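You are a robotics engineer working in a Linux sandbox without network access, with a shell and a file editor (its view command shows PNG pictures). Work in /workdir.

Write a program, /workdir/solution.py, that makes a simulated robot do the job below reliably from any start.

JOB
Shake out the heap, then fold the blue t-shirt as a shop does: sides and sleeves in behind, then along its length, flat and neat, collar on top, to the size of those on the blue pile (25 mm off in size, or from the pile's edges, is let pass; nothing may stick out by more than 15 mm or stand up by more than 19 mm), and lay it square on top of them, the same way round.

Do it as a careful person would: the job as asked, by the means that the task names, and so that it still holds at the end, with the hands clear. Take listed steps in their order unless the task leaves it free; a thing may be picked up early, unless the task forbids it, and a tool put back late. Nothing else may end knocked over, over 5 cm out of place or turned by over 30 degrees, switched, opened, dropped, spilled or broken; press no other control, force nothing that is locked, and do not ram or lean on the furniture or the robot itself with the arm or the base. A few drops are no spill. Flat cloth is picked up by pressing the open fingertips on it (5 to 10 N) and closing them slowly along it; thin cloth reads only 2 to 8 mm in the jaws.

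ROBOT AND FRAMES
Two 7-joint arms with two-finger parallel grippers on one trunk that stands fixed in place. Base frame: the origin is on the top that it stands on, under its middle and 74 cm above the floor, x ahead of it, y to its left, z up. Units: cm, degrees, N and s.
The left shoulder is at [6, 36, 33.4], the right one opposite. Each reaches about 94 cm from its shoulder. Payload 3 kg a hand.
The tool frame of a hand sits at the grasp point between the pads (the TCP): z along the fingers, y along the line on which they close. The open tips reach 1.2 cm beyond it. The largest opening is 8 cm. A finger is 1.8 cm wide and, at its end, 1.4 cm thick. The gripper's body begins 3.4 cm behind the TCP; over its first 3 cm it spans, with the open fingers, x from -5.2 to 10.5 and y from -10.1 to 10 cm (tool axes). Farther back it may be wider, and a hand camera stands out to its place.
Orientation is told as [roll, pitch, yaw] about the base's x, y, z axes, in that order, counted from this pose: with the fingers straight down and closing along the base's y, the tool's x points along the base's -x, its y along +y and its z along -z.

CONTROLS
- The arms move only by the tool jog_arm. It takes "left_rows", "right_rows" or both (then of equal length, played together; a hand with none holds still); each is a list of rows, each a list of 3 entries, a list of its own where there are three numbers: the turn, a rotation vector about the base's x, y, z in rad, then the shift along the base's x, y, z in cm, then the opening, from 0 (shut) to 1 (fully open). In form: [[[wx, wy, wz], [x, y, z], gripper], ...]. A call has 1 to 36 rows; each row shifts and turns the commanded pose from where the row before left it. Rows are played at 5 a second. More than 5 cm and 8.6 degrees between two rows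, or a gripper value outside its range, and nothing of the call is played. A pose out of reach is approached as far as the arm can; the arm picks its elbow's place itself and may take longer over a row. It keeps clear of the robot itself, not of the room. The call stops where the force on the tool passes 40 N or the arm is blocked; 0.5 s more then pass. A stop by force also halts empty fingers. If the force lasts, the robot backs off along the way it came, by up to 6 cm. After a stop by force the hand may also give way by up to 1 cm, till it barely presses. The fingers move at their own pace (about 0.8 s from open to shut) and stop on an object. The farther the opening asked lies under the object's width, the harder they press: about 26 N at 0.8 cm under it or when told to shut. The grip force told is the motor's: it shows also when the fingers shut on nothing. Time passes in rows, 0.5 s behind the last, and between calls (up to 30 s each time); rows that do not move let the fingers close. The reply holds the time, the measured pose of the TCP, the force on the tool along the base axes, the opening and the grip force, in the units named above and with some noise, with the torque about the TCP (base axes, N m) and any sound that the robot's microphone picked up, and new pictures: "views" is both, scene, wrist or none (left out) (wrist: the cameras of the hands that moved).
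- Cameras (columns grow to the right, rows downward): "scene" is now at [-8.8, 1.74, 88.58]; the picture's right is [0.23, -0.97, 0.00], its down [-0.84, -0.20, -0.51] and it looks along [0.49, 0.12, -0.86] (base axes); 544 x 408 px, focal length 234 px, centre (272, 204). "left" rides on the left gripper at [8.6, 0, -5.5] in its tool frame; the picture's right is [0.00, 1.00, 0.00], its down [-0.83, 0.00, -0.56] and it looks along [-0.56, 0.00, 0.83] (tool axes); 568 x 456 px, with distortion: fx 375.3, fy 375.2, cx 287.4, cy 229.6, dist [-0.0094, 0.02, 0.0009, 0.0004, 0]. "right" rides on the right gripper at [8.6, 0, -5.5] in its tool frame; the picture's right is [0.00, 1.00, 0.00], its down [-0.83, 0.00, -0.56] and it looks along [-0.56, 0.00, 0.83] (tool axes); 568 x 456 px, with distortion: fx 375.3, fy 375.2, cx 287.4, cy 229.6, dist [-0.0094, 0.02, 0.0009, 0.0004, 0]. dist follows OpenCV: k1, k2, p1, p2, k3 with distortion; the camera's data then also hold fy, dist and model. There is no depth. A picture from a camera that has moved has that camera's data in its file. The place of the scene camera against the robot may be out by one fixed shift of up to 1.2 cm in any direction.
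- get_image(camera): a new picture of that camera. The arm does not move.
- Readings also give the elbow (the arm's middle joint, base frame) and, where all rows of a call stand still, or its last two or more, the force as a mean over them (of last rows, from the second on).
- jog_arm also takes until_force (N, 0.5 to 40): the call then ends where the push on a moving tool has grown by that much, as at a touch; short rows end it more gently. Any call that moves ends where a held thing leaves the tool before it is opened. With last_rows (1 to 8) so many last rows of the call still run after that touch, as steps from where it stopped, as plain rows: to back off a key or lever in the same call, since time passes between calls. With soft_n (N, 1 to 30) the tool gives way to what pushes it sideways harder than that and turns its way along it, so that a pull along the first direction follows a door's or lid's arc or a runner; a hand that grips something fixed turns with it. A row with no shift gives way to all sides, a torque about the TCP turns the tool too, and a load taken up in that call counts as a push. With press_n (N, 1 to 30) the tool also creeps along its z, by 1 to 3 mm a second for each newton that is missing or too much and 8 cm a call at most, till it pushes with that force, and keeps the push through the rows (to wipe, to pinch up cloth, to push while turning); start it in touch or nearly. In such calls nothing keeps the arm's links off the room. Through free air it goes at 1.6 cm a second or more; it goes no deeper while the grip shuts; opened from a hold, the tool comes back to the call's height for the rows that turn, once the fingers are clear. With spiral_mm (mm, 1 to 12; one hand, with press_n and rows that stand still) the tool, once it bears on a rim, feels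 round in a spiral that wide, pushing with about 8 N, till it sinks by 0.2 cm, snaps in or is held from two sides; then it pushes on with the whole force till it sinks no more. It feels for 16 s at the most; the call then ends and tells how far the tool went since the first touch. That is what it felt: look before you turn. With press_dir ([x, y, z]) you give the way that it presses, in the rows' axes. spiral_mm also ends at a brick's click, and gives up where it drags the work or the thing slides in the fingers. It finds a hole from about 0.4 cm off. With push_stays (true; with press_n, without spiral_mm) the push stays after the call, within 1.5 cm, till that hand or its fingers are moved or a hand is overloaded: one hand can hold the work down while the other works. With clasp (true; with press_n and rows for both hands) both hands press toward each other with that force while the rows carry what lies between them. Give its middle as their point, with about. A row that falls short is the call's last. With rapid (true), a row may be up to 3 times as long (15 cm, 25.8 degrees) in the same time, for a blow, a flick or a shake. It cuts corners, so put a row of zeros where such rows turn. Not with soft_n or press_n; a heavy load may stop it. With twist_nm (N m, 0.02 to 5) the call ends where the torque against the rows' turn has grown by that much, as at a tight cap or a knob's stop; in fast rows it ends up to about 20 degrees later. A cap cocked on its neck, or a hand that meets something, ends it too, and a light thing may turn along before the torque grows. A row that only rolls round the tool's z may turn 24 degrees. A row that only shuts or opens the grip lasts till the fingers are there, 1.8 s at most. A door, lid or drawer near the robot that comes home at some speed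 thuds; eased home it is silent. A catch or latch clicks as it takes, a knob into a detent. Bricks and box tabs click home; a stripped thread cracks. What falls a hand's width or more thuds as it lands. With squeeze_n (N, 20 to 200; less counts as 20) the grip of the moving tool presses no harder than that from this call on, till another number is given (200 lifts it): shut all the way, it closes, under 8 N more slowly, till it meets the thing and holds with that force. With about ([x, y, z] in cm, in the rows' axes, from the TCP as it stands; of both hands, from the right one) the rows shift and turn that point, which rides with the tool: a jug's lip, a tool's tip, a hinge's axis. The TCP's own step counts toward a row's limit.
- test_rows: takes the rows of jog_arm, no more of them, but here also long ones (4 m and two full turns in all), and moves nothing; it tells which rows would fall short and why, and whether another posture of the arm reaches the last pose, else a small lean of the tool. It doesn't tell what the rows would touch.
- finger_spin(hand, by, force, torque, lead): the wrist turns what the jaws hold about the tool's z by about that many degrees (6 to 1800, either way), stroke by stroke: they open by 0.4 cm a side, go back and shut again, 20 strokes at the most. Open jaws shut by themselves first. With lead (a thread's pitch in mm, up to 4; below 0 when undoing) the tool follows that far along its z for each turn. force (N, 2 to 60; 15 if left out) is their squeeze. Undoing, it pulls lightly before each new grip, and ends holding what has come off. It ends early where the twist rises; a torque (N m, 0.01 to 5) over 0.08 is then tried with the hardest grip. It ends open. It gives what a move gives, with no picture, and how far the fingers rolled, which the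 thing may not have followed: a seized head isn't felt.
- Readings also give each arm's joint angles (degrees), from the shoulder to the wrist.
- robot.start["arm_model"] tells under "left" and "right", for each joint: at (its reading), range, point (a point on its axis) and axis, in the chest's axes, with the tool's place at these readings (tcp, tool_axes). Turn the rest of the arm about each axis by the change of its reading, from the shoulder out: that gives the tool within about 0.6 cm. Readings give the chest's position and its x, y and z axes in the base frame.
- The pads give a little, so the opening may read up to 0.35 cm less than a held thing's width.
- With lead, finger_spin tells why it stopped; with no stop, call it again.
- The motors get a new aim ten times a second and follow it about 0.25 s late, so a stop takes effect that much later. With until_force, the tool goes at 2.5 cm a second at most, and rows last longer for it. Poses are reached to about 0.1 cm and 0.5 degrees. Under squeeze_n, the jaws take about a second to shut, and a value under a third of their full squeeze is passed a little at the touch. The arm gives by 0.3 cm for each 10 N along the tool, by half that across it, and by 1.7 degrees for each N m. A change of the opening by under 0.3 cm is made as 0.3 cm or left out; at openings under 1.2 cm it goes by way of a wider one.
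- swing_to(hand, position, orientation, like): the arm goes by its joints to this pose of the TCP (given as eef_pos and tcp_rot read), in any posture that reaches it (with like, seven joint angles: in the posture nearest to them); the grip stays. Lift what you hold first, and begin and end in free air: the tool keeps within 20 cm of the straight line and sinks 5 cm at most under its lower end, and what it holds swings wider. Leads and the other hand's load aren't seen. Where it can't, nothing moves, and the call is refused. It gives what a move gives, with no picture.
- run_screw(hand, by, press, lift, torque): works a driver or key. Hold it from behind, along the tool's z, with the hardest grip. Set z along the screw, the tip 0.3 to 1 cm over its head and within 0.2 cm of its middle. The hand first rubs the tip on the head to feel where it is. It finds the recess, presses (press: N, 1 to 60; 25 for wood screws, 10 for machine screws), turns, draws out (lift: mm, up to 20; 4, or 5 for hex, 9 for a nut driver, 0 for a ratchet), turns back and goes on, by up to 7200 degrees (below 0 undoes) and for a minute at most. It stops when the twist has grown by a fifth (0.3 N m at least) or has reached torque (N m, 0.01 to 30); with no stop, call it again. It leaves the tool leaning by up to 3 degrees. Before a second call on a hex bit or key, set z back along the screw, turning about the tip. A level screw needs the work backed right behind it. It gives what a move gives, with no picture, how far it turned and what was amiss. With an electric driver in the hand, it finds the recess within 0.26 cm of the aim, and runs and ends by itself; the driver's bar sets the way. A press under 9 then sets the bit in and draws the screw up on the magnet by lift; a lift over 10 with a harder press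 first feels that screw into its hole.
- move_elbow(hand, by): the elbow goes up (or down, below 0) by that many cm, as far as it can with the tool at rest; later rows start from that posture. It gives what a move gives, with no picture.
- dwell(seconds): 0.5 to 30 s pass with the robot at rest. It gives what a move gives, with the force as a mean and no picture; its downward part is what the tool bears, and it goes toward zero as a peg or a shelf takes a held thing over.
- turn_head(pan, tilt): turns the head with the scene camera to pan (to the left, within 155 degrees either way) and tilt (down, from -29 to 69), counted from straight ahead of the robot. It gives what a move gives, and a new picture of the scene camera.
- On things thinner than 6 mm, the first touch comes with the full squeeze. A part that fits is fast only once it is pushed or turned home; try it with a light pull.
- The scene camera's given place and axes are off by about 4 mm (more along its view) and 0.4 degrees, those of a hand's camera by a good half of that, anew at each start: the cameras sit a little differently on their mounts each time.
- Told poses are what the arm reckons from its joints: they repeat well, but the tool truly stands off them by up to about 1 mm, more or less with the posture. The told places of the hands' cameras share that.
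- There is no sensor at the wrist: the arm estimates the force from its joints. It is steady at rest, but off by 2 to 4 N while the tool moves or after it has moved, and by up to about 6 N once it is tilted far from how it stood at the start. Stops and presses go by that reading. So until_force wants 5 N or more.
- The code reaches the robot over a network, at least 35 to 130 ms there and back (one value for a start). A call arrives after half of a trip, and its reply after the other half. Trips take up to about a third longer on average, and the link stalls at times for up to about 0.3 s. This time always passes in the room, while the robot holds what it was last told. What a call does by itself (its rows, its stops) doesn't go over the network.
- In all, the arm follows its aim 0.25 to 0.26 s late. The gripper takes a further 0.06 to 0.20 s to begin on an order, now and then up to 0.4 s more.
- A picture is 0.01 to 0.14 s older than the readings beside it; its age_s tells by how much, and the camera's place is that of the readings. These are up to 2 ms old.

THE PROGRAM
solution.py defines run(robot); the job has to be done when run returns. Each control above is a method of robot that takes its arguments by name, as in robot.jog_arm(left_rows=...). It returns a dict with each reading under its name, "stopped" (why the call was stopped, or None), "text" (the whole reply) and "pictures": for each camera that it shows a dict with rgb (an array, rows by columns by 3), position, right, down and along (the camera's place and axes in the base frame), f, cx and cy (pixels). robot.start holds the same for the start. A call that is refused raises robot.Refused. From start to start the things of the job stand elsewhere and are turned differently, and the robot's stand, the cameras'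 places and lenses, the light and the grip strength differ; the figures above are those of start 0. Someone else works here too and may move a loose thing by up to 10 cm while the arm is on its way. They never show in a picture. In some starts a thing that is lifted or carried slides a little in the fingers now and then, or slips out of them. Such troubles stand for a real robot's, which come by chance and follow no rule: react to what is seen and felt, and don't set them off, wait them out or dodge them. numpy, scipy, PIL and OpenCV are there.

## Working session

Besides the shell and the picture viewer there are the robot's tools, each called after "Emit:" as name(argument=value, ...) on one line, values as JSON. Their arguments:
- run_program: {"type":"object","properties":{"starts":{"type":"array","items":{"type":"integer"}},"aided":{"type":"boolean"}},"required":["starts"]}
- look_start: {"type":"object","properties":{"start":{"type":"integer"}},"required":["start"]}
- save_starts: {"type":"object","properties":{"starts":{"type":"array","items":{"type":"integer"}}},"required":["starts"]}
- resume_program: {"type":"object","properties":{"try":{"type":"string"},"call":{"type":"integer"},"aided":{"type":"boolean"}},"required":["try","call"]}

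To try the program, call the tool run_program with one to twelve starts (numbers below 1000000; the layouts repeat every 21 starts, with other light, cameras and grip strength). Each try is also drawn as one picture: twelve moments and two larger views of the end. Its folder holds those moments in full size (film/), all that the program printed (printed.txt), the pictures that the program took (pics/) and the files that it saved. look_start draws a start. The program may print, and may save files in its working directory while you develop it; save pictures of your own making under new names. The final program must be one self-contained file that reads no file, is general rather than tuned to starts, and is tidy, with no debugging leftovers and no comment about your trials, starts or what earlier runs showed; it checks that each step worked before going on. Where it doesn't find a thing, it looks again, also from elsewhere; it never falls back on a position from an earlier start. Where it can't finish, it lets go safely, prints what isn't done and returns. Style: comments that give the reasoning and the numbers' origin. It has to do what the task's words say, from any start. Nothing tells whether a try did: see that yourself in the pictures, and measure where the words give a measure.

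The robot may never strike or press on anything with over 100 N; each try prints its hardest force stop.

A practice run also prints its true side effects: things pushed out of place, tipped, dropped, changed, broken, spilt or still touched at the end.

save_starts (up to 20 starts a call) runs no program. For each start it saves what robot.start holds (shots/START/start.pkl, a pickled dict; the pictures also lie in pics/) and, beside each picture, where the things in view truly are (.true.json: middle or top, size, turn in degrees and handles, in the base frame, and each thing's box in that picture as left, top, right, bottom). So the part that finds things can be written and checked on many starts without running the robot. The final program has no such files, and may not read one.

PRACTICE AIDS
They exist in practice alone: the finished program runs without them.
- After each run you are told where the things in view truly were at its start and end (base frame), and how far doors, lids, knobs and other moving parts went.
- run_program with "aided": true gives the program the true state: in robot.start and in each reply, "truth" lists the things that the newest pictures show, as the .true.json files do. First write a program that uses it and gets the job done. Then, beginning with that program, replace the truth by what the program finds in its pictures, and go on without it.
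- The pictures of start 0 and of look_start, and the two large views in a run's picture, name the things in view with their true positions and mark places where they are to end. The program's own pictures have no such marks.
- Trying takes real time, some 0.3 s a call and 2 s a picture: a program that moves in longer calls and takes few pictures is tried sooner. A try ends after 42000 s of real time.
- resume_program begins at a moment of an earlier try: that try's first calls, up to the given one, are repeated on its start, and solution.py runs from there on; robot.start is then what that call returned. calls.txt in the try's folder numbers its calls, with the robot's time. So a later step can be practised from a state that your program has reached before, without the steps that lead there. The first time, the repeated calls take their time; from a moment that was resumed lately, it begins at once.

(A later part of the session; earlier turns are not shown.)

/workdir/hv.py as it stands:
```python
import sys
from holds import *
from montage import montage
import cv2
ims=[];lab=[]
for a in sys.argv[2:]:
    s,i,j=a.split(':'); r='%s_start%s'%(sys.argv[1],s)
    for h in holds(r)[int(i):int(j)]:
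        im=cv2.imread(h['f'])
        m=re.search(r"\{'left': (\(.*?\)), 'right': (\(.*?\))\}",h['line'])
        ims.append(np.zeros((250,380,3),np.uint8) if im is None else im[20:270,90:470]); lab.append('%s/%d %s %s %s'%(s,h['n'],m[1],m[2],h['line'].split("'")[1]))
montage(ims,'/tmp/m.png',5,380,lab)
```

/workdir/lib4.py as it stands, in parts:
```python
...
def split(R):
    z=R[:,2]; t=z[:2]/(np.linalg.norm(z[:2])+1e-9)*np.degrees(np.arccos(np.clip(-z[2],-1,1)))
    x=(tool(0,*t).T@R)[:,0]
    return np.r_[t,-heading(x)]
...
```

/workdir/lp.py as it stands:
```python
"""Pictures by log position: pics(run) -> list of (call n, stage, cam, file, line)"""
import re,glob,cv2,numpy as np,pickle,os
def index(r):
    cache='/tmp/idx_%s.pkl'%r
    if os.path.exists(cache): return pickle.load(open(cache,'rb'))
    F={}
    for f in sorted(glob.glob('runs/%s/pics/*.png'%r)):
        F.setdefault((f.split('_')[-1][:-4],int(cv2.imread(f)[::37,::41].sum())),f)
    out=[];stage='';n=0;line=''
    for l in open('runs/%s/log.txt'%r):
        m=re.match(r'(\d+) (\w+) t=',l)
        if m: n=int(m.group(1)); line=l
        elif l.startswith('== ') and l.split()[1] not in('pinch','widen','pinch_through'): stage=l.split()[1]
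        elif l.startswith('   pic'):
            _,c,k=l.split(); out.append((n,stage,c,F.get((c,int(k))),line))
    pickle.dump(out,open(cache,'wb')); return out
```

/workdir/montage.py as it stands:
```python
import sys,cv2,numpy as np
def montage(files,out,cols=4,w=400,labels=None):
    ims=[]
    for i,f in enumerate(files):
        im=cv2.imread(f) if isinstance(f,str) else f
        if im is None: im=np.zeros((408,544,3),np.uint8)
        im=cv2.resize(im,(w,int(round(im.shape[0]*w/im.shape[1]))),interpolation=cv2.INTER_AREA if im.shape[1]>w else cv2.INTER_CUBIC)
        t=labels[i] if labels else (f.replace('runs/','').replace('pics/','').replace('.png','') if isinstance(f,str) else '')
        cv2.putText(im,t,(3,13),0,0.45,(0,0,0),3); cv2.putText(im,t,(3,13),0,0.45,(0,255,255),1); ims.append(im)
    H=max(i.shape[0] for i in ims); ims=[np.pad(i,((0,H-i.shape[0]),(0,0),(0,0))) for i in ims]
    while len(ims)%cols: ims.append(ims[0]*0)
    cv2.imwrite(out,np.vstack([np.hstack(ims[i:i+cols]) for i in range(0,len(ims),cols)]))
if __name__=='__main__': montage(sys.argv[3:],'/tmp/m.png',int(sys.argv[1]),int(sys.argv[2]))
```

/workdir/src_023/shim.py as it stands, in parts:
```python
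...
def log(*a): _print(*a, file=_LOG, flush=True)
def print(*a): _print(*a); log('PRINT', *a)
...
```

```bash
cd /workdir; for s in 0 3 12 14 19 22 27 29; do d=runs/023_start$s; echo "# $d"; grep -E "^(--> hold_up|PRINT (Att|Tak|FLAW|forced)|== change|== take_l|== pick|== clear)" $d/log.txt | sed -e "s/np.float64//; s/'left'/L/; s/'right'/R/" | cut -c1-110; done
```

```text
# runs/023_start0
== pick_up
== take_lowest right
--> hold_up ('diagonal', (42.5)) {L: (0, 1.9), R: (2, 2.6)}
== change_corner left (1, 0.35) 42.5
--> hold_up ('sleeves', (45.0)) {L: (3, 1.8), R: (2, 2.7)}
== change_corner left (-1, 1) 45.0
--> hold_up ('diagonal', (40.0)) {L: (0, 2.3), R: (2, 2.6)}
== change_corner right (1, 0.35) 40.0
--> hold_up ('side, front', (45.0)) {L: (0, 1.8), R: (3, 1.3)}
== clear_pile
PRINT Attempt 1 failed: stopped in row 13 (left hand): the arm was blocked (arm near the other arm); the comma
== pick_up
== take_lowest right
--> hold_up ('other', (30.0)) {L: (0, 2.2), R: (3, 27.1)}
== take_lowest left
--> hold_up ('other', (21.5)) {L: (0, 2.2), R: (2, 24.7)}
== take_lowest right
--> hold_up ('other', (40.5)) {L: (0, 1.2), R: (2, 25.3)}
== take_lowest left
--> hold_up ('other', (33.0)) {L: (0, 1.2), R: (2, 2.3)}
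== take_lowest right
--> hold_up ('other', (35.0)) {L: (0, 2.0), R: (2, 2.0)}
== take_lowest left
--> hold_up ('diagonal', (43.0)) {L: (0, 2.1), R: (2, 1.6)}
== change_corner left (1, 0.35) 43.0
# runs/023_start3
== pick_up
== take_lowest right
--> hold_up ('diagonal', (47.0)) {L: (0, 1.4), R: (2, 2.1)}
== change_corner left (1, 0.35) 47.0
--> hold_up ('sleeves', (50.5)) {L: (3, 1.7), R: (2, 2.1)}
== change_corner left (-1, 1) 50.5
--> hold_up ('diagonal', (44.5)) {L: (0, 2.5), R: (2, 2.1)}
== change_corner right (1, 0.35) 44.5
--> hold_up ('side, front', (48.0)) {L: (0, 2.4), R: (3, 0.8)}
PRINT Attempt 1 failed: forced
== pick_up
== take_lowest left
--> hold_up ('other', (35.5)) {L: (0, 8.1), R: (2, 28.5)}
== take_lowest right
--> hold_up ('other', (31.5)) {L: (0, 2.7), R: (2, 28.9)}
== take_lowest left
--> hold_up ('diagonal', (45.5)) {L: (0, 2.7), R: (2, 1.2)}
== change_corner left (1, 0.35) 45.5
--> hold_up ('sleeves', (50.5)) {L: (3, 2.3), R: (2, 1.2)}
== change_corner left (-1, 1) 50.5
--> hold_up ('diagonal', (45.5)) {L: (0, 2.0), R: (2, 1.2)}
== change_corner right (1, 0.35) 45.5
--> hold_up ('side, front', (47.0)) {L: (0, 2.0), R: (3, 2.2)}
# runs/023_start12
== pick_up
== take_lowest right
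--> hold_up ('diagonal', (44.0)) {L: (0, 3.2), R: (2, 2.0)}
== change_corner left (1, 0.35) 44.0
--> hold_up ('sleeves', (49.0)) {L: (3, 1.9), R: (2, 1.9)}
== change_corner left (-1, 1) 49.0
--> hold_up ('diagonal', (42.5)) {L: (0, 2.8), R: (2, 1.9)}
== change_corner right (1, 0.35) 42.5
--> hold_up ('side, front', (46.5)) {L: (0, 2.8), R: (3, 1.8)}
PRINT forced slip right
== clear_pile
PRINT Attempt 1 failed: the right hand has no cloth
== pick_up
== take_lowest right
--> hold_up ('other', (43.0)) {L: (1, 3.5), R: (3, 18.4)}
== take_lowest left
--> hold_up ('diagonal', (48.0)) {L: (1, 2.7), R: (3, 1.0)}
== change_corner left (1, 0.35) 48.0
--> hold_up ('sleeves', (51.0)) {L: (2, 1.4), R: (3, 1.0)}
== change_corner left (-1, 1) 51.0
--> hold_up ('diagonal', (45.5)) {L: (1, 1.9), R: (3, 1.0)}
== change_corner right (1, 0.35) 45.5
--> hold_up ('side, back', (47.0)) {L: (1, 2.0), R: (2, 2.2)}
== change_corner left (1, 1) 47.0
--> hold_up ('diagonal', (47.0)) {L: (0, 3.3), R: (2, 2.1)}
== change_corner right (1, 0.35) 47.0
--> hold_up ('side, front', (46.5)) {L: (0, 3.2), R: (3, 1.5)}
# runs/023_start14
== pick_up
== take_lowest right
--> hold_up ('diagonal', (43.5)) {L: (0, 2.7), R: (2, 2.4)}
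== change_corner left (1, 0.35) 43.5
--> hold_up ('sleeves', (47.5)) {L: (3, 1.5), R: (2, 2.4)}
== change_corner left (-1, 1) 47.5
--> hold_up ('diagonal', (41.5)) {L: (0, 2.8), R: (2, 2.4)}
== change_corner right (1, 0.35) 41.5
--> hold_up ('side, front', (45.5)) {L: (0, 2.8), R: (3, 0.9)}
PRINT forced slip left
PRINT Attempt 1 failed: the left hand has no cloth
== take_lowest right
--> hold_up ('other', (40.5)) {L: (2, 3.0), R: (3, 28.2)}
== take_lowest left
--> hold_up ('mirrored', (41.5)) {L: (2, 3.1), R: (0, 3.8)}
== change_corner right (-1, -0.6) 41.5
--> hold_up ('sleeves', (50.5)) {L: (2, 3.1), R: (3, 2.6)}
== change_corner left (-1, 1) 50.5
--> hold_up ('diagonal', (40.5)) {L: (1, 1.9), R: (3, 2.4)}
== change_corner right (1, 0.35) 40.5
--> hold_up ('other', (71.0)) {L: (1, 2.0), R: (2, 2.9)}
== take_lowest right
--> hold_up ('diagonal', (48.0)) {L: (0, 2.6), R: (2, 3.0)}
== change_corner left (1, 0.35) 48.0
--> hold_up ('sleeves', (49.0)) {L: (3, 2.0), R: (2, 2.9)}
== change_corner left (-1, 1) 49.0
--> hold_up ('diagonal', (45.0)) {L: (0, 2.3), R: (2, 3.1)}
== change_corner right (1, 0.35) 45.0
--> hold_up ('side, front', (45.5)) {L: (0, 2.3), R: (3, 1.5)}
# runs/023_start19
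== pick_up
== take_lowest right
--> hold_up ('diagonal', (42.0)) {L: (0, 2.2), R: (2, 1.4)}
== change_corner left (1, 0.35) 42.0
--> hold_up ('sleeves', (46.0)) {L: (3, 0.6), R: (2, 1.4)}
== change_corner left (-1, 1) 46.0
--> hold_up ('diagonal', (41.5)) {L: (0, 2.9), R: (2, 1.4)}
== change_corner right (1, 0.35) 41.5
--> hold_up ('side, front', (44.0)) {L: (0, 2.8), R: (3, 1.6)}
PRINT forced slip right
PRINT Attempt 1 failed: the right hand has no cloth
== take_lowest left
--> hold_up ('other', (31.5)) {L: (0, 11.6), R: (2, 15.5)}
== take_lowest right
--> hold_up ('other', (33.0)) {L: (0, 0.5), R: (2, 15.7)}
== take_lowest left
--> hold_up ('other', (39.0)) {L: (0, 0.5), R: (2, 9.7)}
== take_lowest right
--> hold_up ('other', (36.0)) {L: (0, 1.8), R: (2, 10.0)}
== take_lowest left
--> hold_up ('other', (38.0)) {L: (0, 1.8), R: (2, 0.6)}
== take_lowest right
--> hold_up ('other', (37.0)) {L: (0, 3.4), R: (2, 0.7)}
== take_lowest left
--> hold_up ('other', (37.5)) {L: (0, 3.4), R: (2, 1.3)}
== take_lowest right
--> hold_up ('other', (39.0)) {L: (0, 3.3), R: (2, 1.3)}
PRINT Attempt 2 failed: the shirt could not be shaken out
# runs/023_start22
== pick_up
== take_lowest right
--> hold_up ('sleeves', (47.0)) {L: (3, 2.5), R: (2, 1.7)}
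== change_corner left (-1, 1) 47.0
--> hold_up ('diagonal', (39.0)) {L: (0, 2.1), R: (2, 1.7)}
== change_corner right (1, 0.35) 39.0
--> hold_up ('other', (68.5)) {L: (0, 2.1), R: (3, 1.8)}
== take_lowest right
--> hold_up ('other', (28.0)) {L: (1, 6.3), R: (3, 1.7)}
== take_lowest left
--> hold_up ('other', (25.5)) {L: (1, 7.5), R: (3, 1.3)}
== take_lowest right
--> hold_up ('diagonal', (43.5)) {L: (1, 3.0), R: (3, 1.3)}
== change_corner left (1, 0.35) 43.5
--> hold_up ('sleeves', (48.0)) {L: (2, 1.1), R: (3, 1.3)}
== change_corner left (-1, 1) 48.0
--> hold_up ('diagonal', (42.0)) {L: (1, 1.8), R: (3, 1.3)}
== change_corner right (1, 0.35) 42.0
PRINT Taking hold again: the left hand has no cloth
== take_lowest right
--> hold_up ('other', (26.0)) {L: (0, 3.1), R: (2, 1.5)}
PRINT Attempt 1 failed: the shirt could not be shaken out
== take_lowest left
--> hold_up ('other', (25.0)) {L: (0, 3.1), R: (2, 0.4)}
== take_lowest right
--> hold_up ('sleeves', (44.5)) {L: (3, 1.4), R: (2, 0.4)}
== change_corner left (-1, 1) 44.5
--> hold_up ('diagonal', (39.0)) {L: (0, 3.5), R: (2, 0.4)}
== change_corner right (1, 0.35) 39.0
--> hold_up ('other', (61.5)) {L: (0, 3.6), R: (3, 2.6)}
== take_lowest right
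--> hold_up ('diagonal', (42.5)) {L: (1, 2.2), R: (3, 2.6)}
== change_corner left (1, 0.35) 42.5
# runs/023_start27
== pick_up
== take_lowest right
--> hold_up ('sleeves', (49.0)) {L: (3, 1.1), R: (2, 2.0)}
== change_corner left (-1, 1) 49.0
--> hold_up ('diagonal', (41.0)) {L: (0, 4.2), R: (2, 2.1)}
== change_corner right (1, 0.35) 41.0
--> hold_up ('side, front', (43.0)) {L: (0, 4.2), R: (3, 0.8)}
PRINT FLAW a corner sticks out at the side
PRINT Attempt 1 failed: a corner sticks out at the side
== pick_up
== take_lowest right
--> hold_up ('other', (37.0)) {L: (0, 2.9), R: (2, 30.5)}
== take_lowest left
--> hold_up ('other', (31.5)) {L: (0, 3.6), R: (2, 4.5)}
== take_lowest right
--> hold_up ('other', (30.0)) {L: (0, 2.7), R: (2, 6.1)}
== take_lowest left
--> hold_up ('other', (28.5)) {L: (0, 2.8), R: (2, 6.0)}
== take_lowest right
--> hold_up ('other', (26.0)) {L: (0, 2.3), R: (2, 6.3)}
== take_lowest left
--> hold_up ('other', (35.0)) {L: (0, 2.3), R: (2, 11.8)}
== take_lowest right
--> hold_up ('other', (35.5)) {L: (0, 2.9), R: (2, 11.9)}
== take_lowest left
PRINT Attempt 2 failed: the shirt could not be shaken out
# runs/023_start29
== pick_up
== take_lowest right
--> hold_up ('diagonal', (43.5)) {L: (0, 3.3), R: (2, 2.2)}
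== change_corner left (1, 0.35) 43.5
--> hold_up ('sleeves', (49.5)) {L: (3, 2.2), R: (2, 2.3)}
== change_corner left (-1, 1) 49.5
--> hold_up ('diagonal', (41.5)) {L: (0, 2.6), R: (2, 2.3)}
== change_corner right (1, 0.35) 41.5
--> hold_up ('side, front', (46.5)) {L: (0, 2.5), R: (3, 0.6)}
PRINT FLAW the shirt sticks out over the pile
== clear_pile
PRINT Attempt 1 failed: the shirt sticks out over the pile
== pick_up
== take_lowest right
--> hold_up ('other', (39.5)) {L: (1, 8.3), R: (2, 27.1)}
== take_lowest left
--> hold_up ('other', (33.0)) {L: (1, 8.4), R: (2, 17.0)}
== take_lowest right
--> hold_up ('other', (33.0)) {L: (1, 9.7), R: (3, 30.0)}
== take_lowest left
--> hold_up ('other', (40.5)) {L: (1, 10.4), R: (3, 7.3)}
== take_lowest right
--> hold_up ('other', (40.5)) {L: (1, 2.3), R: (3, 7.8)}
== take_lowest left
--> hold_up ('other', (41.0)) {L: (1, 2.3), R: (3, 6.4)}
== take_lowest right
--> hold_up ('other', (45.5)) {L: (1, 2.1), R: (3, 6.3)}
== take_lowest left
PRINT Attempt 2 failed: the shirt could not be shaken out
```

```bash
cd /workdir; python3 t/allholds.py; python3 t/hv.py "h['run'] in ('023_start19','023_start22') and (h['n']>45 or h['run']=='023_start22')" >/dev/null
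```

```text
443
```

View /tmp/m.png

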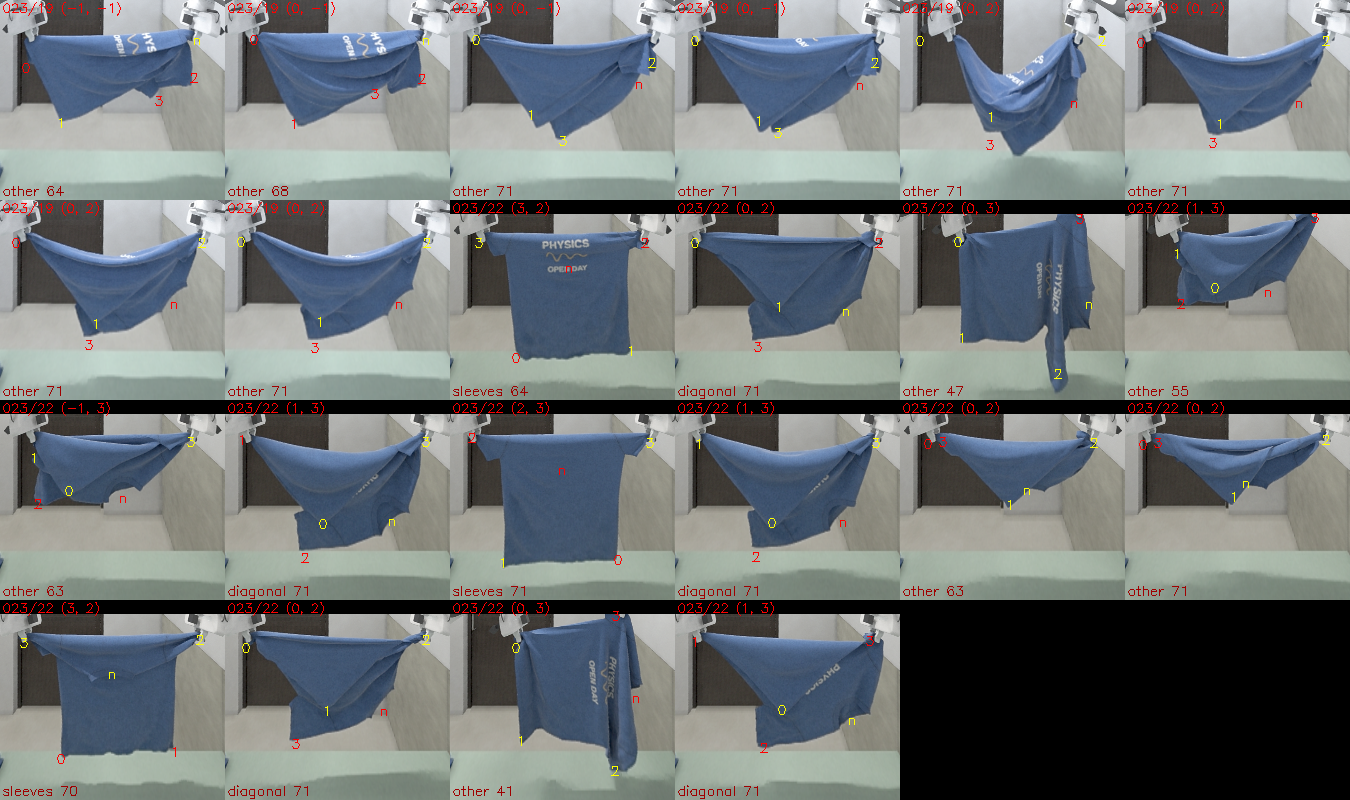

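```bash
cd /workdir; python3 - <<'E'
import re,glob,numpy as np
for d in sorted(glob.glob('runs/02[23]_start*')):
    L=open(d+'/log.txt').read().split('\n')
    for i,l in enumerate(L):
        if l.startswith('--> hold_up') and re.search(r"'left': \([01], [0-5]\.\d\), 'right': \([23], [0-5]\.",l):
            m=re.search(r"'left': \((\d), ([\d.]+)\), 'right': \((\d), ([\d.]+)",l)
            if (m[1],m[3]) not in (('0','3'),('1','2')): continue
            j=max(k for k in range(i) if L[k].startswith('== hold_up'))
            C=[x for x in L[j:i] if re.match(r'\d+ ',x)]
            o=''
            for c in C:
                P=re.findall(r'[LR] (\[.*?\]) \[.*?\] ([\d.]+) F (\[.*?\])',c); (pl,ol,fl),(pr,orr,fr)=[(eval(a),float(b),eval(f)) for a,b,f in P]
                o+=' | %.0f F%.1f %.1f%s'%(np.linalg.norm(np.subtract(pl,pr)),fl[1],fr[1],'*' if 'stopped' in c or 'ended' in c else '')
            print(d[5:].replace('_start','/'),re.search(r"\('([^']*)",l)[1][:7],m[2],m[4],ol,orr,o)
E
grep -B14 "hold_up ('other', np.float64(68.5" runs/023_start22/log.txt | cut -c1-330;  grep -B14 "hold_up ('other', np.float64(61.5" runs/023_start22/log.txt | cut -c1-330
```

```text
022/23 side, f 3.7 1.8 0.49 0.63  | 35 F0.5 -1.5 | 51 F-3.9 4.3* | 51 F-1.2 1.1 | 51 F-4.1 3.7
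022/25 side, f 4.6 1.6 0.43 0.46  | 43 F1.5 -0.9 | 43 F1.7 0.1 | 60 F-5.3 4.1* | 56 F-1.3 0.8 | 56 F0.7 0.7
022/26 side, f 3.5 1.6 0.41 0.68  | 36 F0.7 0.9 | 53 F-5.7 5.9* | 52 F-4.2 3.5 | 52 F-3.7 5.8
022/28 side, f 3.6 1.9 0.46 0.71  | 34 F-1.3 1.3 | 50 F-7.4 4.8* | 49 F-3.9 4.4 | 49 F-6.6 4.8
022/29 other 3.7 4.7 0.72 0.4  | 50 F-1.1 -1.4 | 59 F-4.4 2.1* | 56 F-0.3 1.0 | 56 F-0.1 -3.0
022/30 side, f 3.1 1.7 0.41 0.44  | 38 F-1.0 -0.5 | 56 F-6.5 4.6* | 55 F-4.4 4.9 | 55 F-6.0 4.5
022/32 side, f 3.0 1.3 0.4 0.45  | 38 F0.0 1.9 | 55 F-6.3 7.0* | 54 F-4.1 5.1 | 54 F-5.4 6.1
022/36 side, f 2.5 0.3 0.42 0.6  | 37 F-0.1 1.3 | 56 F-5.0 5.7* | 55 F-1.9 3.4 | 55 F-3.6 3.8
022/37 side, f 4.3 3.5 0.51 0.48  | 41 F-2.3 0.8 | 57 F-7.9 7.5* | 56 F-5.2 3.7 | 56 F-8.1 4.6
022/39 side, f 2.9 1.0 0.55 0.36  | 38 F2.8 -0.9 | 55 F-1.2 6.7* | 54 F0.5 5.4 | 54 F-1.9 6.4
023/0 side, f 1.8 1.3 0.35 0.67  | 37 F2.4 1.1 | 55 F-2.3 5.3* | 54 F0.7 4.4 | 54 F-2.2 6.1
023/12 side, f 2.8 1.8 0.41 0.41  | 36 F-0.8 0.7 | 58 F-5.8 5.3* | 56 F-2.3 3.1 | 56 F-2.5 2.6
023/12 side, b 2.0 2.2 0.39 0.69  | 36 F-0.8 1.2 | 53 F-6.0 6.6* | 53 F-4.6 4.4 | 53 F-4.6 5.3
023/12 side, f 3.2 1.5 0.41 0.46  | 38 F-0.7 0.9 | 54 F-5.8 6.5* | 53 F-4.2 5.5 | 53 F-5.0 5.5
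023/14 side, f 2.8 0.9 0.33 0.46  | 38 F0.0 -1.3 | 55 F-5.7 4.4* | 54 F-3.8 1.6 | 54 F-4.5 1.5
023/14 other 2.0 2.9 0.52 0.5  | 33 F-0.8 -2.1 | 46 F-7.3 3.2* | 45 F-4.0 2.0 | 45 F-5.0 1.4
023/14 side, f 2.3 1.5 0.44 0.48  | 39 F-0.8 -2.5 | 55 F-6.9 3.3* | 55 F-4.9 1.3 | 55 F-5.3 1.9
023/19 side, f 2.8 1.6 0.44 0.44  | 38 F-2.1 -1.4 | 55 F-5.3 4.4* | 54 F-1.7 3.2 | 54 F-2.8 1.8
023/22 other 2.1 1.8 0.47 0.68  | 33 F-1.0 0.0 | 49 F-3.4 3.9* | 48 F-2.2 3.8 | 48 F-4.3 2.9
023/22 other 3.6 2.6 0.47 0.79  | 34 F0.2 0.3 | 43 F-4.3 4.9* | 42 F-1.8 3.1 | 42 F-2.2 2.6
023/25 side, f 3.0 0.8 0.41 0.5  | 38 F-1.2 -0.6 | 54 F-3.8 3.1* | 53 F-3.2 2.8 | 53 F-3.7 2.6
023/27 side, f 4.2 0.8 0.44 0.41  | 34 F-0.6 -1.3 | 53 F-5.4 3.1* | 52 F-5.9 3.7 | 52 F-5.1 2.1
023/29 side, f 2.5 0.6 0.4 0.44  | 37 F0.9 0.2 | 55 F-4.3 3.6* | 54 F-3.0 -0.7 | 54 F-2.5 1.0
023/3 side, f 2.4 0.8 0.41 0.41  | 38 F0.2 2.3 | 56 F-5.4 4.6* | 55 F-4.1 5.9 | 55 F-4.9 3.9
023/3 side, f 2.0 2.2 0.37 0.67  | 39 F0.2 1.6 | 54 F-4.3 5.5* | 53 F-1.2 5.8 | 53 F-3.3 5.0
023/31 side, f 2.9 0.8 0.47 0.43  | 34 F-0.8 -2.2 | 50 F-6.9 4.2* | 49 F-3.1 2.5 | 49 F-3.4 4.0
023/34 side, f 2.6 0.9 0.4 0.63  | 37 F0.6 -0.7 | 56 F-7.4 2.6* | 55 F-1.7 2.0 | 55 F-4.9 1.7
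023/37 side, f 2.9 1.5 0.4 0.43  | 38 F-0.6 -0.8 | 56 F-3.8 4.5* | 55 F-3.9 3.4 | 55 F-3.5 2.0
30 jog_arm t=98.5 real=91 L [46.99, 16.63, 60.01] [-13, -20, -88] 0.47 F [-0.7, -1.0, -0.3] E [7, 36, 66] R [46.92, -16.71, 59.83] [12, -20, 88] 0.68 F [1.1, 0.0, -1.5] E [7, -34, 66] 
   pic scene 53074
   truth [[46.7, 18.3, 58.9], [40.3, 8.3, 21.6], [42.1, -7.3, 0.1], [46.9, -17.3, 58.2]] [42.2, -21.8, 24.4] 0.11 62.3 [[45.9, 20.5, 59.2], [38.2, -22.0, 17.4], [47.7, -22.4, 29.9], [52.9, 15.1, 19.2]] [47.0, -3.4, 33.4]
== widen 74.0
31 jog_arm t=102.7 real=114 L [46.98, 24.33, 59.97] [-13, -20, -88] 0.47 F [0.3, -3.4, 0.1] E [6, 37, 66] R [46.9, -24.27, 59.81] [12, -20, 88] 0.68 F [0.2, 3.9, -1.7] E [6, -34, 66] stopped in row 18 (right hand): the force on the tool changed by as much as was asked; the commanded pose now lies on the row's line, as far along 
   pic scene 52633
   truth [[46.7, 26.0, 58.8], [39.9, 25.0, 21.0], [41.7, -7.8, 0.1], [46.8, -24.8, 58.2]] [45.0, -24.4, 24.3] 0.09 61.9 [[47.2, 27.8, 59.6], [40.4, 26.1, 21.4], [45.6, -29.5, 30.1], [48.8, -28.7, 52.8]] [46.0, -3.2, 35.5]
--> widen 48.599999999999994 
32 jog_arm t=103.9 real=29 L [47.03, 20.41, 60.08] [-12, -20, -88] 0.47 F [0.9, -2.2, 1.9] E [6, 36, 66] R [47.03, -26.42, 69.9] [8, -21, 89] 0.68 F [0.8, 3.8, -3.1] E [10, -36, 66] 
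   pic scene 52550
   truth [[46.7, 22.1, 58.9], [44.2, 19.9, 20.7], [41.3, -22.0, 5.9], [47.0, -27.0, 68.2]] [42.9, -30.1, 34.2] 0.09 72.0 [[47.2, 23.9, 59.7], [46.1, 24.3, 59.1], [43.9, -31.9, 40.7], [49.3, -30.8, 62.8]] [46.2, -10.0, 41.3]
33 jog_arm t=106.9 real=76 L [46.99, 20.39, 60.03] [-12, -20, -88] 0.47 F [0.1, -4.3, 0.4] E [6, 36, 66] R [47.04, -26.41, 69.98] [8, -21, 89] 0.68 F [0.4, 2.9, -3.5] E [10, -36, 66] 
   pic scene 52527
   truth [[46.7, 22.1, 58.9], [44.4, 20.3, 20.6], [42.1, -18.0, 6.2], [47.1, -26.9, 68.3]] [43.9, -30.2, 34.2] 0.09 72.1 [[46.0, 24.3, 59.1], [44.8, -32.1, 40.8], [47.3, -33.4, 40.3], [47.2, 23.9, 59.7]] [46.4, -9.4, 41.3]
--> hold_up ('other', np.float64(68.5)) {'left': (0, 2.1), 'right': (3, 1.8)}
131 jog_arm t=425.2 real=54 L [46.9, 16.78, 60.08] [-12, -20, -88] 0.47 F [-0.9, 0.2, 1.0] E [8, 37, 66] R [46.95, -16.98, 59.54] [12, -20, 88] 0.79 F [1.2, 0.3, -1.6] E [6, -32, 66] 
   pic scene 52634
   truth [[46.8, 18.0, 56.7], [47.5, 17.1, 19.6], [42.5, -12.2, 0.4], [47.0, -14.4, 58.9]] [51.8, -25.0, 27.0] 0.1 62.4 [[44.3, 17.5, 54.0], [43.1, -23.5, 10.0], [49.4, -28.7, 32.9], [54.6, 13.3, 19.6]] [47.2, -5.3, 34.7]
== widen 74.0
132 jog_arm t=428.2 real=55 L [46.92, 21.43, 59.96] [-12, -20, -88] 0.47 F [-0.5, -4.3, -0.2] E [7, 38, 66] R [46.9, -21.49, 59.61] [12, -20, 88] 0.79 F [1.5, 4.9, -1.2] E [6, -32, 66] stopped in row 12 (left hand): the force on the tool changed by as much as was asked; the commanded pose now lies on the row's line, as far along
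   pic scene 53112
   truth [[46.8, 22.7, 56.6], [43.4, 20.6, 19.5], [44.9, -11.5, 0.5], [47.0, -19.0, 58.9]] [48.3, -26.8, 26.1] 0.09 62.8 [[43.0, 21.3, 51.2], [44.3, -29.8, 31.7], [47.5, -27.7, 42.2], [51.3, 20.2, 19.1]] [46.2, -4.6, 35.7]
--> widen 42.92 
133 jog_arm t=429.4 real=20 L [47.02, 17.56, 60.01] [-12, -20, -88] 0.47 F [-1.0, -1.8, 1.4] E [8, 37, 66] R [46.93, -23.54, 69.92] [8, -21, 89] 0.79 F [-1.1, 3.1, -2.0] E [10, -34, 66] 
   pic scene 52255
   truth [[46.9, 18.8, 56.6], [45.7, 14.6, 19.4], [47.1, -25.4, 7.7], [47.1, -21.0, 69.3]] [50.6, -28.8, 36.5] 0.08 72.2 [[45.1, 18.7, 54.1], [40.7, -29.8, 20.7], [47.2, -32.7, 42.1], [47.2, 19.8, 60.4]] [46.5, -11.8, 41.9]
134 jog_arm t=432.2 real=48 L [46.99, 17.52, 60.03] [-12, -20, -88] 0.47 F [-0.7, -2.2, -0.5] E [8, 37, 66] R [47.04, -23.55, 69.91] [9, -21, 89] 0.79 F [-0.4, 2.6, -1.5] E [10, -34, 66] 
   pic scene 52243
   truth [[46.9, 18.8, 56.7], [44.8, 16.6, 19.5], [46.4, -20.7, 7.6], [47.2, -21.0, 69.3]] [49.7, -29.0, 36.5] 0.09 72.2 [[47.2, 19.7, 60.4], [43.2, 18.1, 50.2], [45.9, -32.0, 41.9], [51.9, -27.9, 29.3]] [46.5, -11.0, 41.9]
--> hold_up ('other', np.float64(61.5)) {'left': (0, 3.6), 'right': (3, 2.6)}
```

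```bash
cd /workdir; python3 t/hv.py "(h['run'] in ('023_start27','023_start29','023_start0') and h['n']>45) or (h['run']=='023_start14' and 60<h['n']<115) or (h['run']=='023_start3' and 60<h['n']<100)" >/dev/null
```

```text
(no output)
```

View /tmp/m.png

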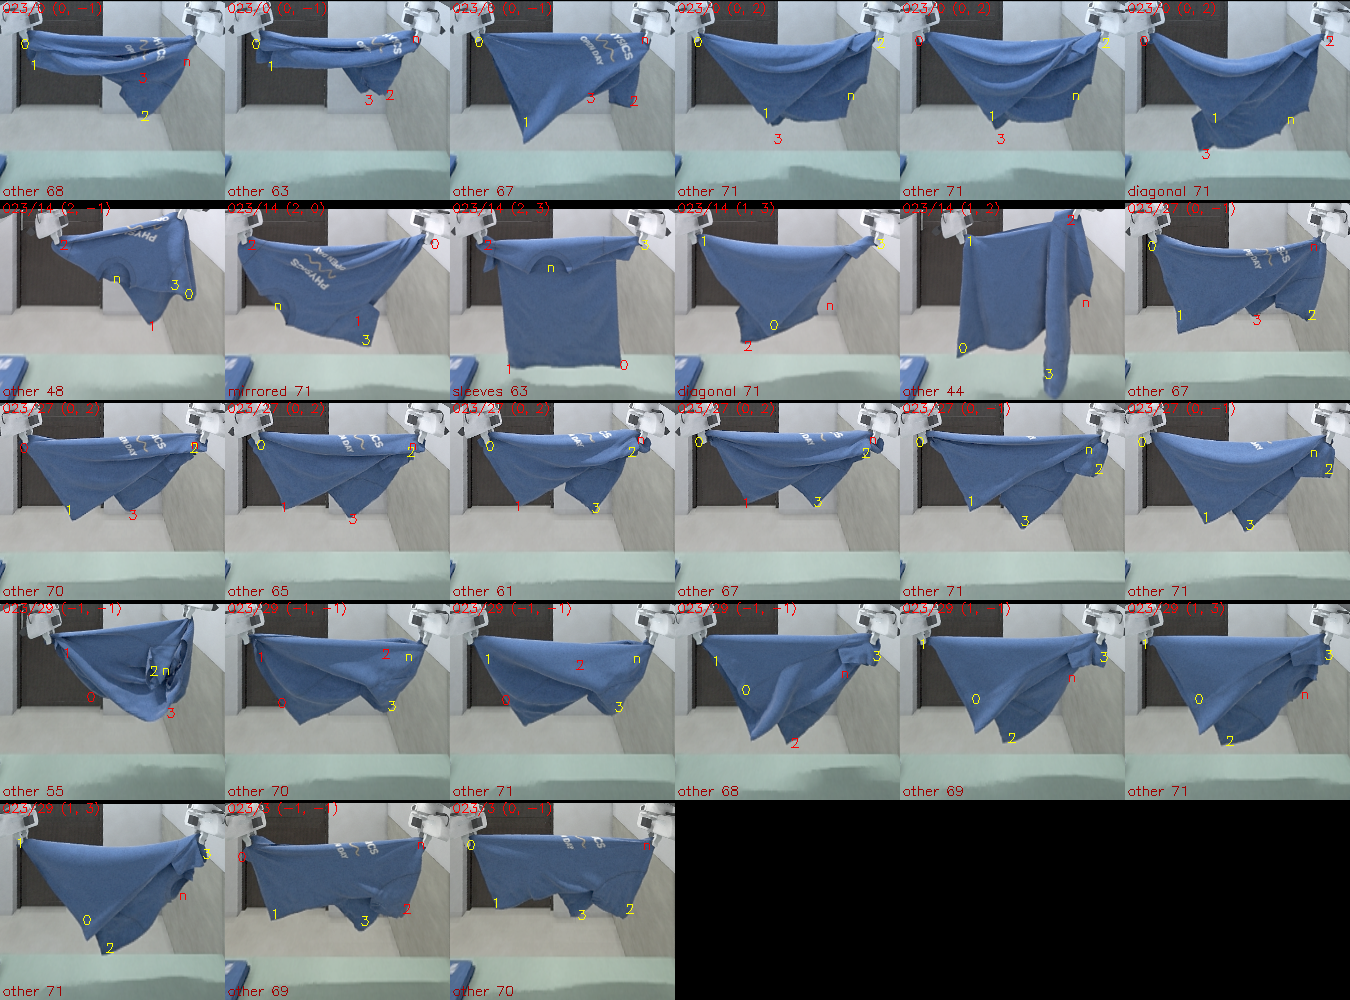

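```bash
cd /workdir; python3 - <<'E'
import re,glob,numpy as np
for d in sorted(glob.glob('runs/02[123]_start*')):
    L=open(d+'/log.txt').read().split('\n')
    for i,l in enumerate(L):
        if l.startswith('== fold_sides'):
            seg=L[i:]; e=[k for k,x in enumerate(seg) if x.startswith('== see_strip') or x.startswith('PRINT Att')]
            seg=seg[:e[0]] if e else seg
            w=[k for k,x in enumerate(seg) if x.startswith('--> widen')]
            if not w: continue
            T=np.array(re.findall(r'-?\d+\.\d+',[x for x in seg[:w[0]] if x.startswith('   truth')][-1])[:15],float).reshape(5,3)
            c=[x for x in seg[:w[0]] if re.match(r'\d+ ',x)][-1]
            P=re.findall(r'[LR] (\[.*?\]) \[.*?\] ([\d.]+) F',c); pl,pr=[np.array(eval(a)) for a,b in P]
            T0=np.array(re.findall(r'-?\d+\.\d+',[x for x in seg[:[k for k,x in enumerate(seg) if x.startswith('--> fold_line')][0]] if x.startswith('   truth')][-1])[:15],float).reshape(5,3)
            fl=re.findall(r'[\d.]+',[x for x in seg if x.startswith('--> fold_line')][0])[:2]
            print(d[5:].replace('_start','/').ljust(7),'H0 laid',T0[0][:2],'line',fl,'hang H1 %.1f H0 %.1f  S2 %.1f S3 %.1f n %.1f'%(pl[2]-T[1,2],pl[2]-T[0,2],pr[2]-T[2,2],pr[2]-T[3,2],pr[2]-T[4,2]),'H1dx %.1f dy %.1f'%(T[1,0]-pl[0],T[1,1]-pl[1]),P[0][1],P[1][1],seg[w[0]][10:15],[x[12:] for x in seg if x.startswith('PRINT flare')])
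E
python3 wd.py 023; python3 st.py 023 0 27 29 25 31 37
```

```text
021/12  H0 laid [52.8 17.7] line ['48.3', '20.5'] hang H1 33.9 H0 12.9  S2 49.0 S3 19.6 n 15.5 H1dx -0.1 dy 1.1 0.35 0.32 63.37 ['0.5']
021/13  H0 laid [57.9 19.5] line ['48.', '20.'] hang H1 37.5 H0 7.7  S2 46.8 S3 20.1 n 11.4 H1dx -2.5 dy -0.8 0.35 0.32 63.25 ['0.75']
021/14  H0 laid [54.9 25.9] line ['43.5', '22.'] hang H1 31.2 H0 15.8  S2 46.9 S3 21.9 n 13.2 H1dx -0.9 dy 2.6 0.33 0.31 63.22 ['2.75', '0.75']
021/17  H0 laid [54.4 24.2] line ['44.5', '22.'] hang H1 31.8 H0 12.7  S2 48.9 S3 19.5 n 13.8 H1dx 0.6 dy 2.1 0.35 0.31 63.26 []
021/19  H0 laid [53.7 24.5] line ['44.8', '22.8'] hang H1 34.0 H0 10.3  S2 47.5 S3 18.6 n 15.1 H1dx -2.6 dy 0.3 0.37 0.26 63.15 ['0.5']
021/20  H0 laid [52.5 20.6] line ['47.3', '21.8'] hang H1 34.6 H0 12.8  S2 48.9 S3 19.5 n 14.4 H1dx -0.5 dy 0.5 0.37 0.31 63.3  ['0.5']
021/3   H0 laid [53.3 25.6] line ['43.3', '23.5'] hang H1 31.1 H0 15.9  S2 48.5 S3 21.7 n 14.6 H1dx 0.5 dy 3.4 0.37 0.44 63.39 ['2.5', '0.25']
021/6   H0 laid [57.9 14.9] line ['47.', '16.2'] hang H1 36.4 H0 9.9  S2 47.3 S3 20.1 n 12.6 H1dx -2.5 dy 0.9 0.42 0.34 63.45 ['0.0']
022/23  H0 laid [54.  24.4] line ['44.2', '21.2'] hang H1 32.3 H0 13.1  S2 48.0 S3 19.4 n 14.5 H1dx -0.6 dy 0.3 0.36 0.32 63.26 ['2.5', '3.25', '2.5']
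022/25  H0 laid [48.9 24.8] line ['45.', '26.8'] hang H1 30.7 H0 16.0  S2 47.2 S3 20.8 n 12.0 H1dx -0.9 dy 2.1 0.41 0.36 63.43 ['3.25', '3.25', '3.25']
022/26  H0 laid [53.9 25.5] line ['43.2', '21.5'] hang H1 31.8 H0 13.6  S2 46.6 S3 19.9 n 13.7 H1dx 0.2 dy 1.0 0.34 0.34 63.25 ['3.0', '1.25']
022/28  H0 laid [52.4 23.8] line ['44.7', '21.2'] hang H1 33.2 H0 12.8  S2 42.6 S3 22.8 n 8.8 H1dx -1.6 dy -0.9 0.39 0.46 61.48 ['1.25']
022/30  H0 laid [51.9 16.7] line ['47.5', '20.8'] hang H1 34.5 H0 11.3  S2 46.3 S3 19.6 n 13.5 H1dx -1.6 dy 0.8 0.33 0.44 63.3  ['1.0']
022/32  H0 laid [53.2 25.6] line ['44.2', '22.8'] hang H1 33.0 H0 11.2  S2 47.5 S3 18.7 n 14.7 H1dx -3.1 dy 0.6 0.38 0.33 63.18 ['0.75']
022/36  H0 laid [55.2 24.9] line ['44.7', '23.8'] hang H1 34.4 H0 11.1  S2 47.8 S3 20.8 n 13.4 H1dx -0.6 dy -0.3 0.36 0.36 63.29 ['0.25']
022/37  H0 laid [52.1 28.2] line ['45.', '25.5'] hang H1 30.1 H0 15.2  S2 42.6 S3 26.3 n 7.0 H1dx -1.1 dy -0.3 0.34 0.53 63.40 ['3.75', '4.75', '4.75']
022/39  H0 laid [52.  15.6] line ['46.5', '20.2'] hang H1 34.2 H0 12.8  S2 47.6 S3 21.2 n 12.5 H1dx -1.6 dy 0.9 0.29 0.3 63.33 ['1.25']
023/0   H0 laid [53.  18.8] line ['42.', '18.5'] hang H1 33.6 H0 9.6  S2 45.7 S3 16.8 n 16.4 H1dx -3.8 dy -0.7 0.38 0.23 63.12 ['1.75', '0.5']
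023/12  H0 laid [50.3 21.7] line ['43.8', '22.8'] hang H1 35.1 H0 11.5  S2 49.6 S3 17.7 n 16.7 H1dx -0.2 dy 1.2 0.37 0.3 63.28 ['0.5']
023/12  H0 laid [53.2 23.5] line ['43.3', '22.5'] hang H1 35.5 H0 10.4  S2 48.3 S3 18.9 n 15.2 H1dx -1.8 dy 0.6 0.37 0.32 63.32 ['0.5']
023/14  H0 laid [51.1 25.9] line ['40.8', '23.2'] hang H1 35.0 H0 11.7  S2 49.5 S3 18.3 n 15.8 H1dx -0.5 dy 0.5 0.33 0.33 63.35 ['0.0']
023/14  H0 laid [51.5 25.4] line ['41.', '22.8'] hang H1 35.1 H0 11.1  S2 48.0 S3 18.1 n 14.5 H1dx -1.1 dy 0.5 0.33 0.33 63.26 ['0.25']
023/25  H0 laid [49.5 21.7] line ['42.8', '20.5'] hang H1 34.9 H0 11.9  S2 49.7 S3 17.1 n 17.4 H1dx -1.2 dy 2.5 0.34 0.36 63.15 ['0.75']
023/27  H0 laid [49.1 26.2] line ['41.5', '24.'] hang H1 31.8 H0 13.9  S2 46.8 S3 18.9 n 14.5 H1dx -0.2 dy 1.4 0.44 0.31 63.18 ['4.0', '4.0', '2.75']
023/29  H0 laid [52.6 22.6] line ['43.8', '22.'] hang H1 35.1 H0 10.6  S2 47.0 S3 19.7 n 12.0 H1dx -1.2 dy -0.3 0.32 0.28 63.33 ['0.5']
023/3   H0 laid [51.7 25. ] line ['42.', '23.'] hang H1 32.0 H0 9.3  S2 47.6 S3 19.6 n 13.2 H1dx 1.5 dy 0.2 0.41 0.33 61.91 ['3.5', '1.0']
023/3   H0 laid [52.  20.7] line ['43.', '20.5'] hang H1 36.3 H0 10.4  S2 46.5 S3 21.8 n 11.9 H1dx -1.3 dy -1.1 0.37 0.33 63.36 ['0.25']
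023/31  H0 laid [50.3 22.4] line ['43.', '21.5'] hang H1 33.2 H0 12.1  S2 47.6 S3 18.1 n 15.2 H1dx -2.8 dy 1.5 0.43 0.34 62.78 ['0.5']
023/34  H0 laid [50.5 21.4] line ['43.3', '22.'] hang H1 35.1 H0 11.0  S2 49.2 S3 18.9 n 15.2 H1dx -0.5 dy 0.9 0.34 0.32 63.27 ['0.25']
023/37  H0 laid [50.8 25.3] line ['41.', '23.2'] hang H1 35.2 H0 11.0  S2 49.1 S3 19.9 n 14.9 H1dx -0.4 dy 0.2 0.43 0.26 63.28 ['0.5']
023/25  strip [25.3 25.  24.2 24.8 25.5 25.8] L68.2 packet [25.8 26.2 27.5 26.5] L35.0 | stack far [-0.1 -0.4 -0.3 -0.3] near [1.7 1.4 0.6 0.1] ends [-0.8  0.8]
023/29  strip [26.5 26.  26.  25.5 24.8 24.5] L67.8 packet [27.3 28.  28.  26.5] L35.0 | stack far [2.4 2.1 1.  0.1] near [-0.3 -0.3 -0.2 -0.3] ends [-0.   0.6]
023/3   strip [26.3 26.  25.5 26.  26.2 28.5] L68.2 packet [25.3 26.5 27.  26.2] L35.5 | stack far [ 1.4  0.9  0.1 -0.1] near [-0.2 -0.4 -0.4 -0.7] ends [0.2 0.4]
023/31  strip [24.8 25.  25.2 24.8 24.8 25.3] L66.0 packet [25.  26.2 27.5 26.5] L36.2 | stack far [ 0.3  0.6 -0.2 -0.2] near [1.3 1.1 0.6 0.1] ends [ 0.2 -0.1]
023/34  strip [25.8 25.8 25.5 25.5 25.8 25.3] L67.8 packet [25.8 26.5 27.5 27. ] L36.0 | stack far [0.7 0.8 0.3 0.3] near [-0.1  0.7  0.3 -0.2] ends [-0.1  1.1]
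023/37  strip [24.3 24.3 24.  23.8 24.8 25.3] L68.0 packet [25.3 25.5 26.2 25.2] L34.8 | stack far [ 2.3  1.8  0.2 -0.5] near [-0.7 -0.7 -0.8 -0.9] ends [-0.6  1. ]
```

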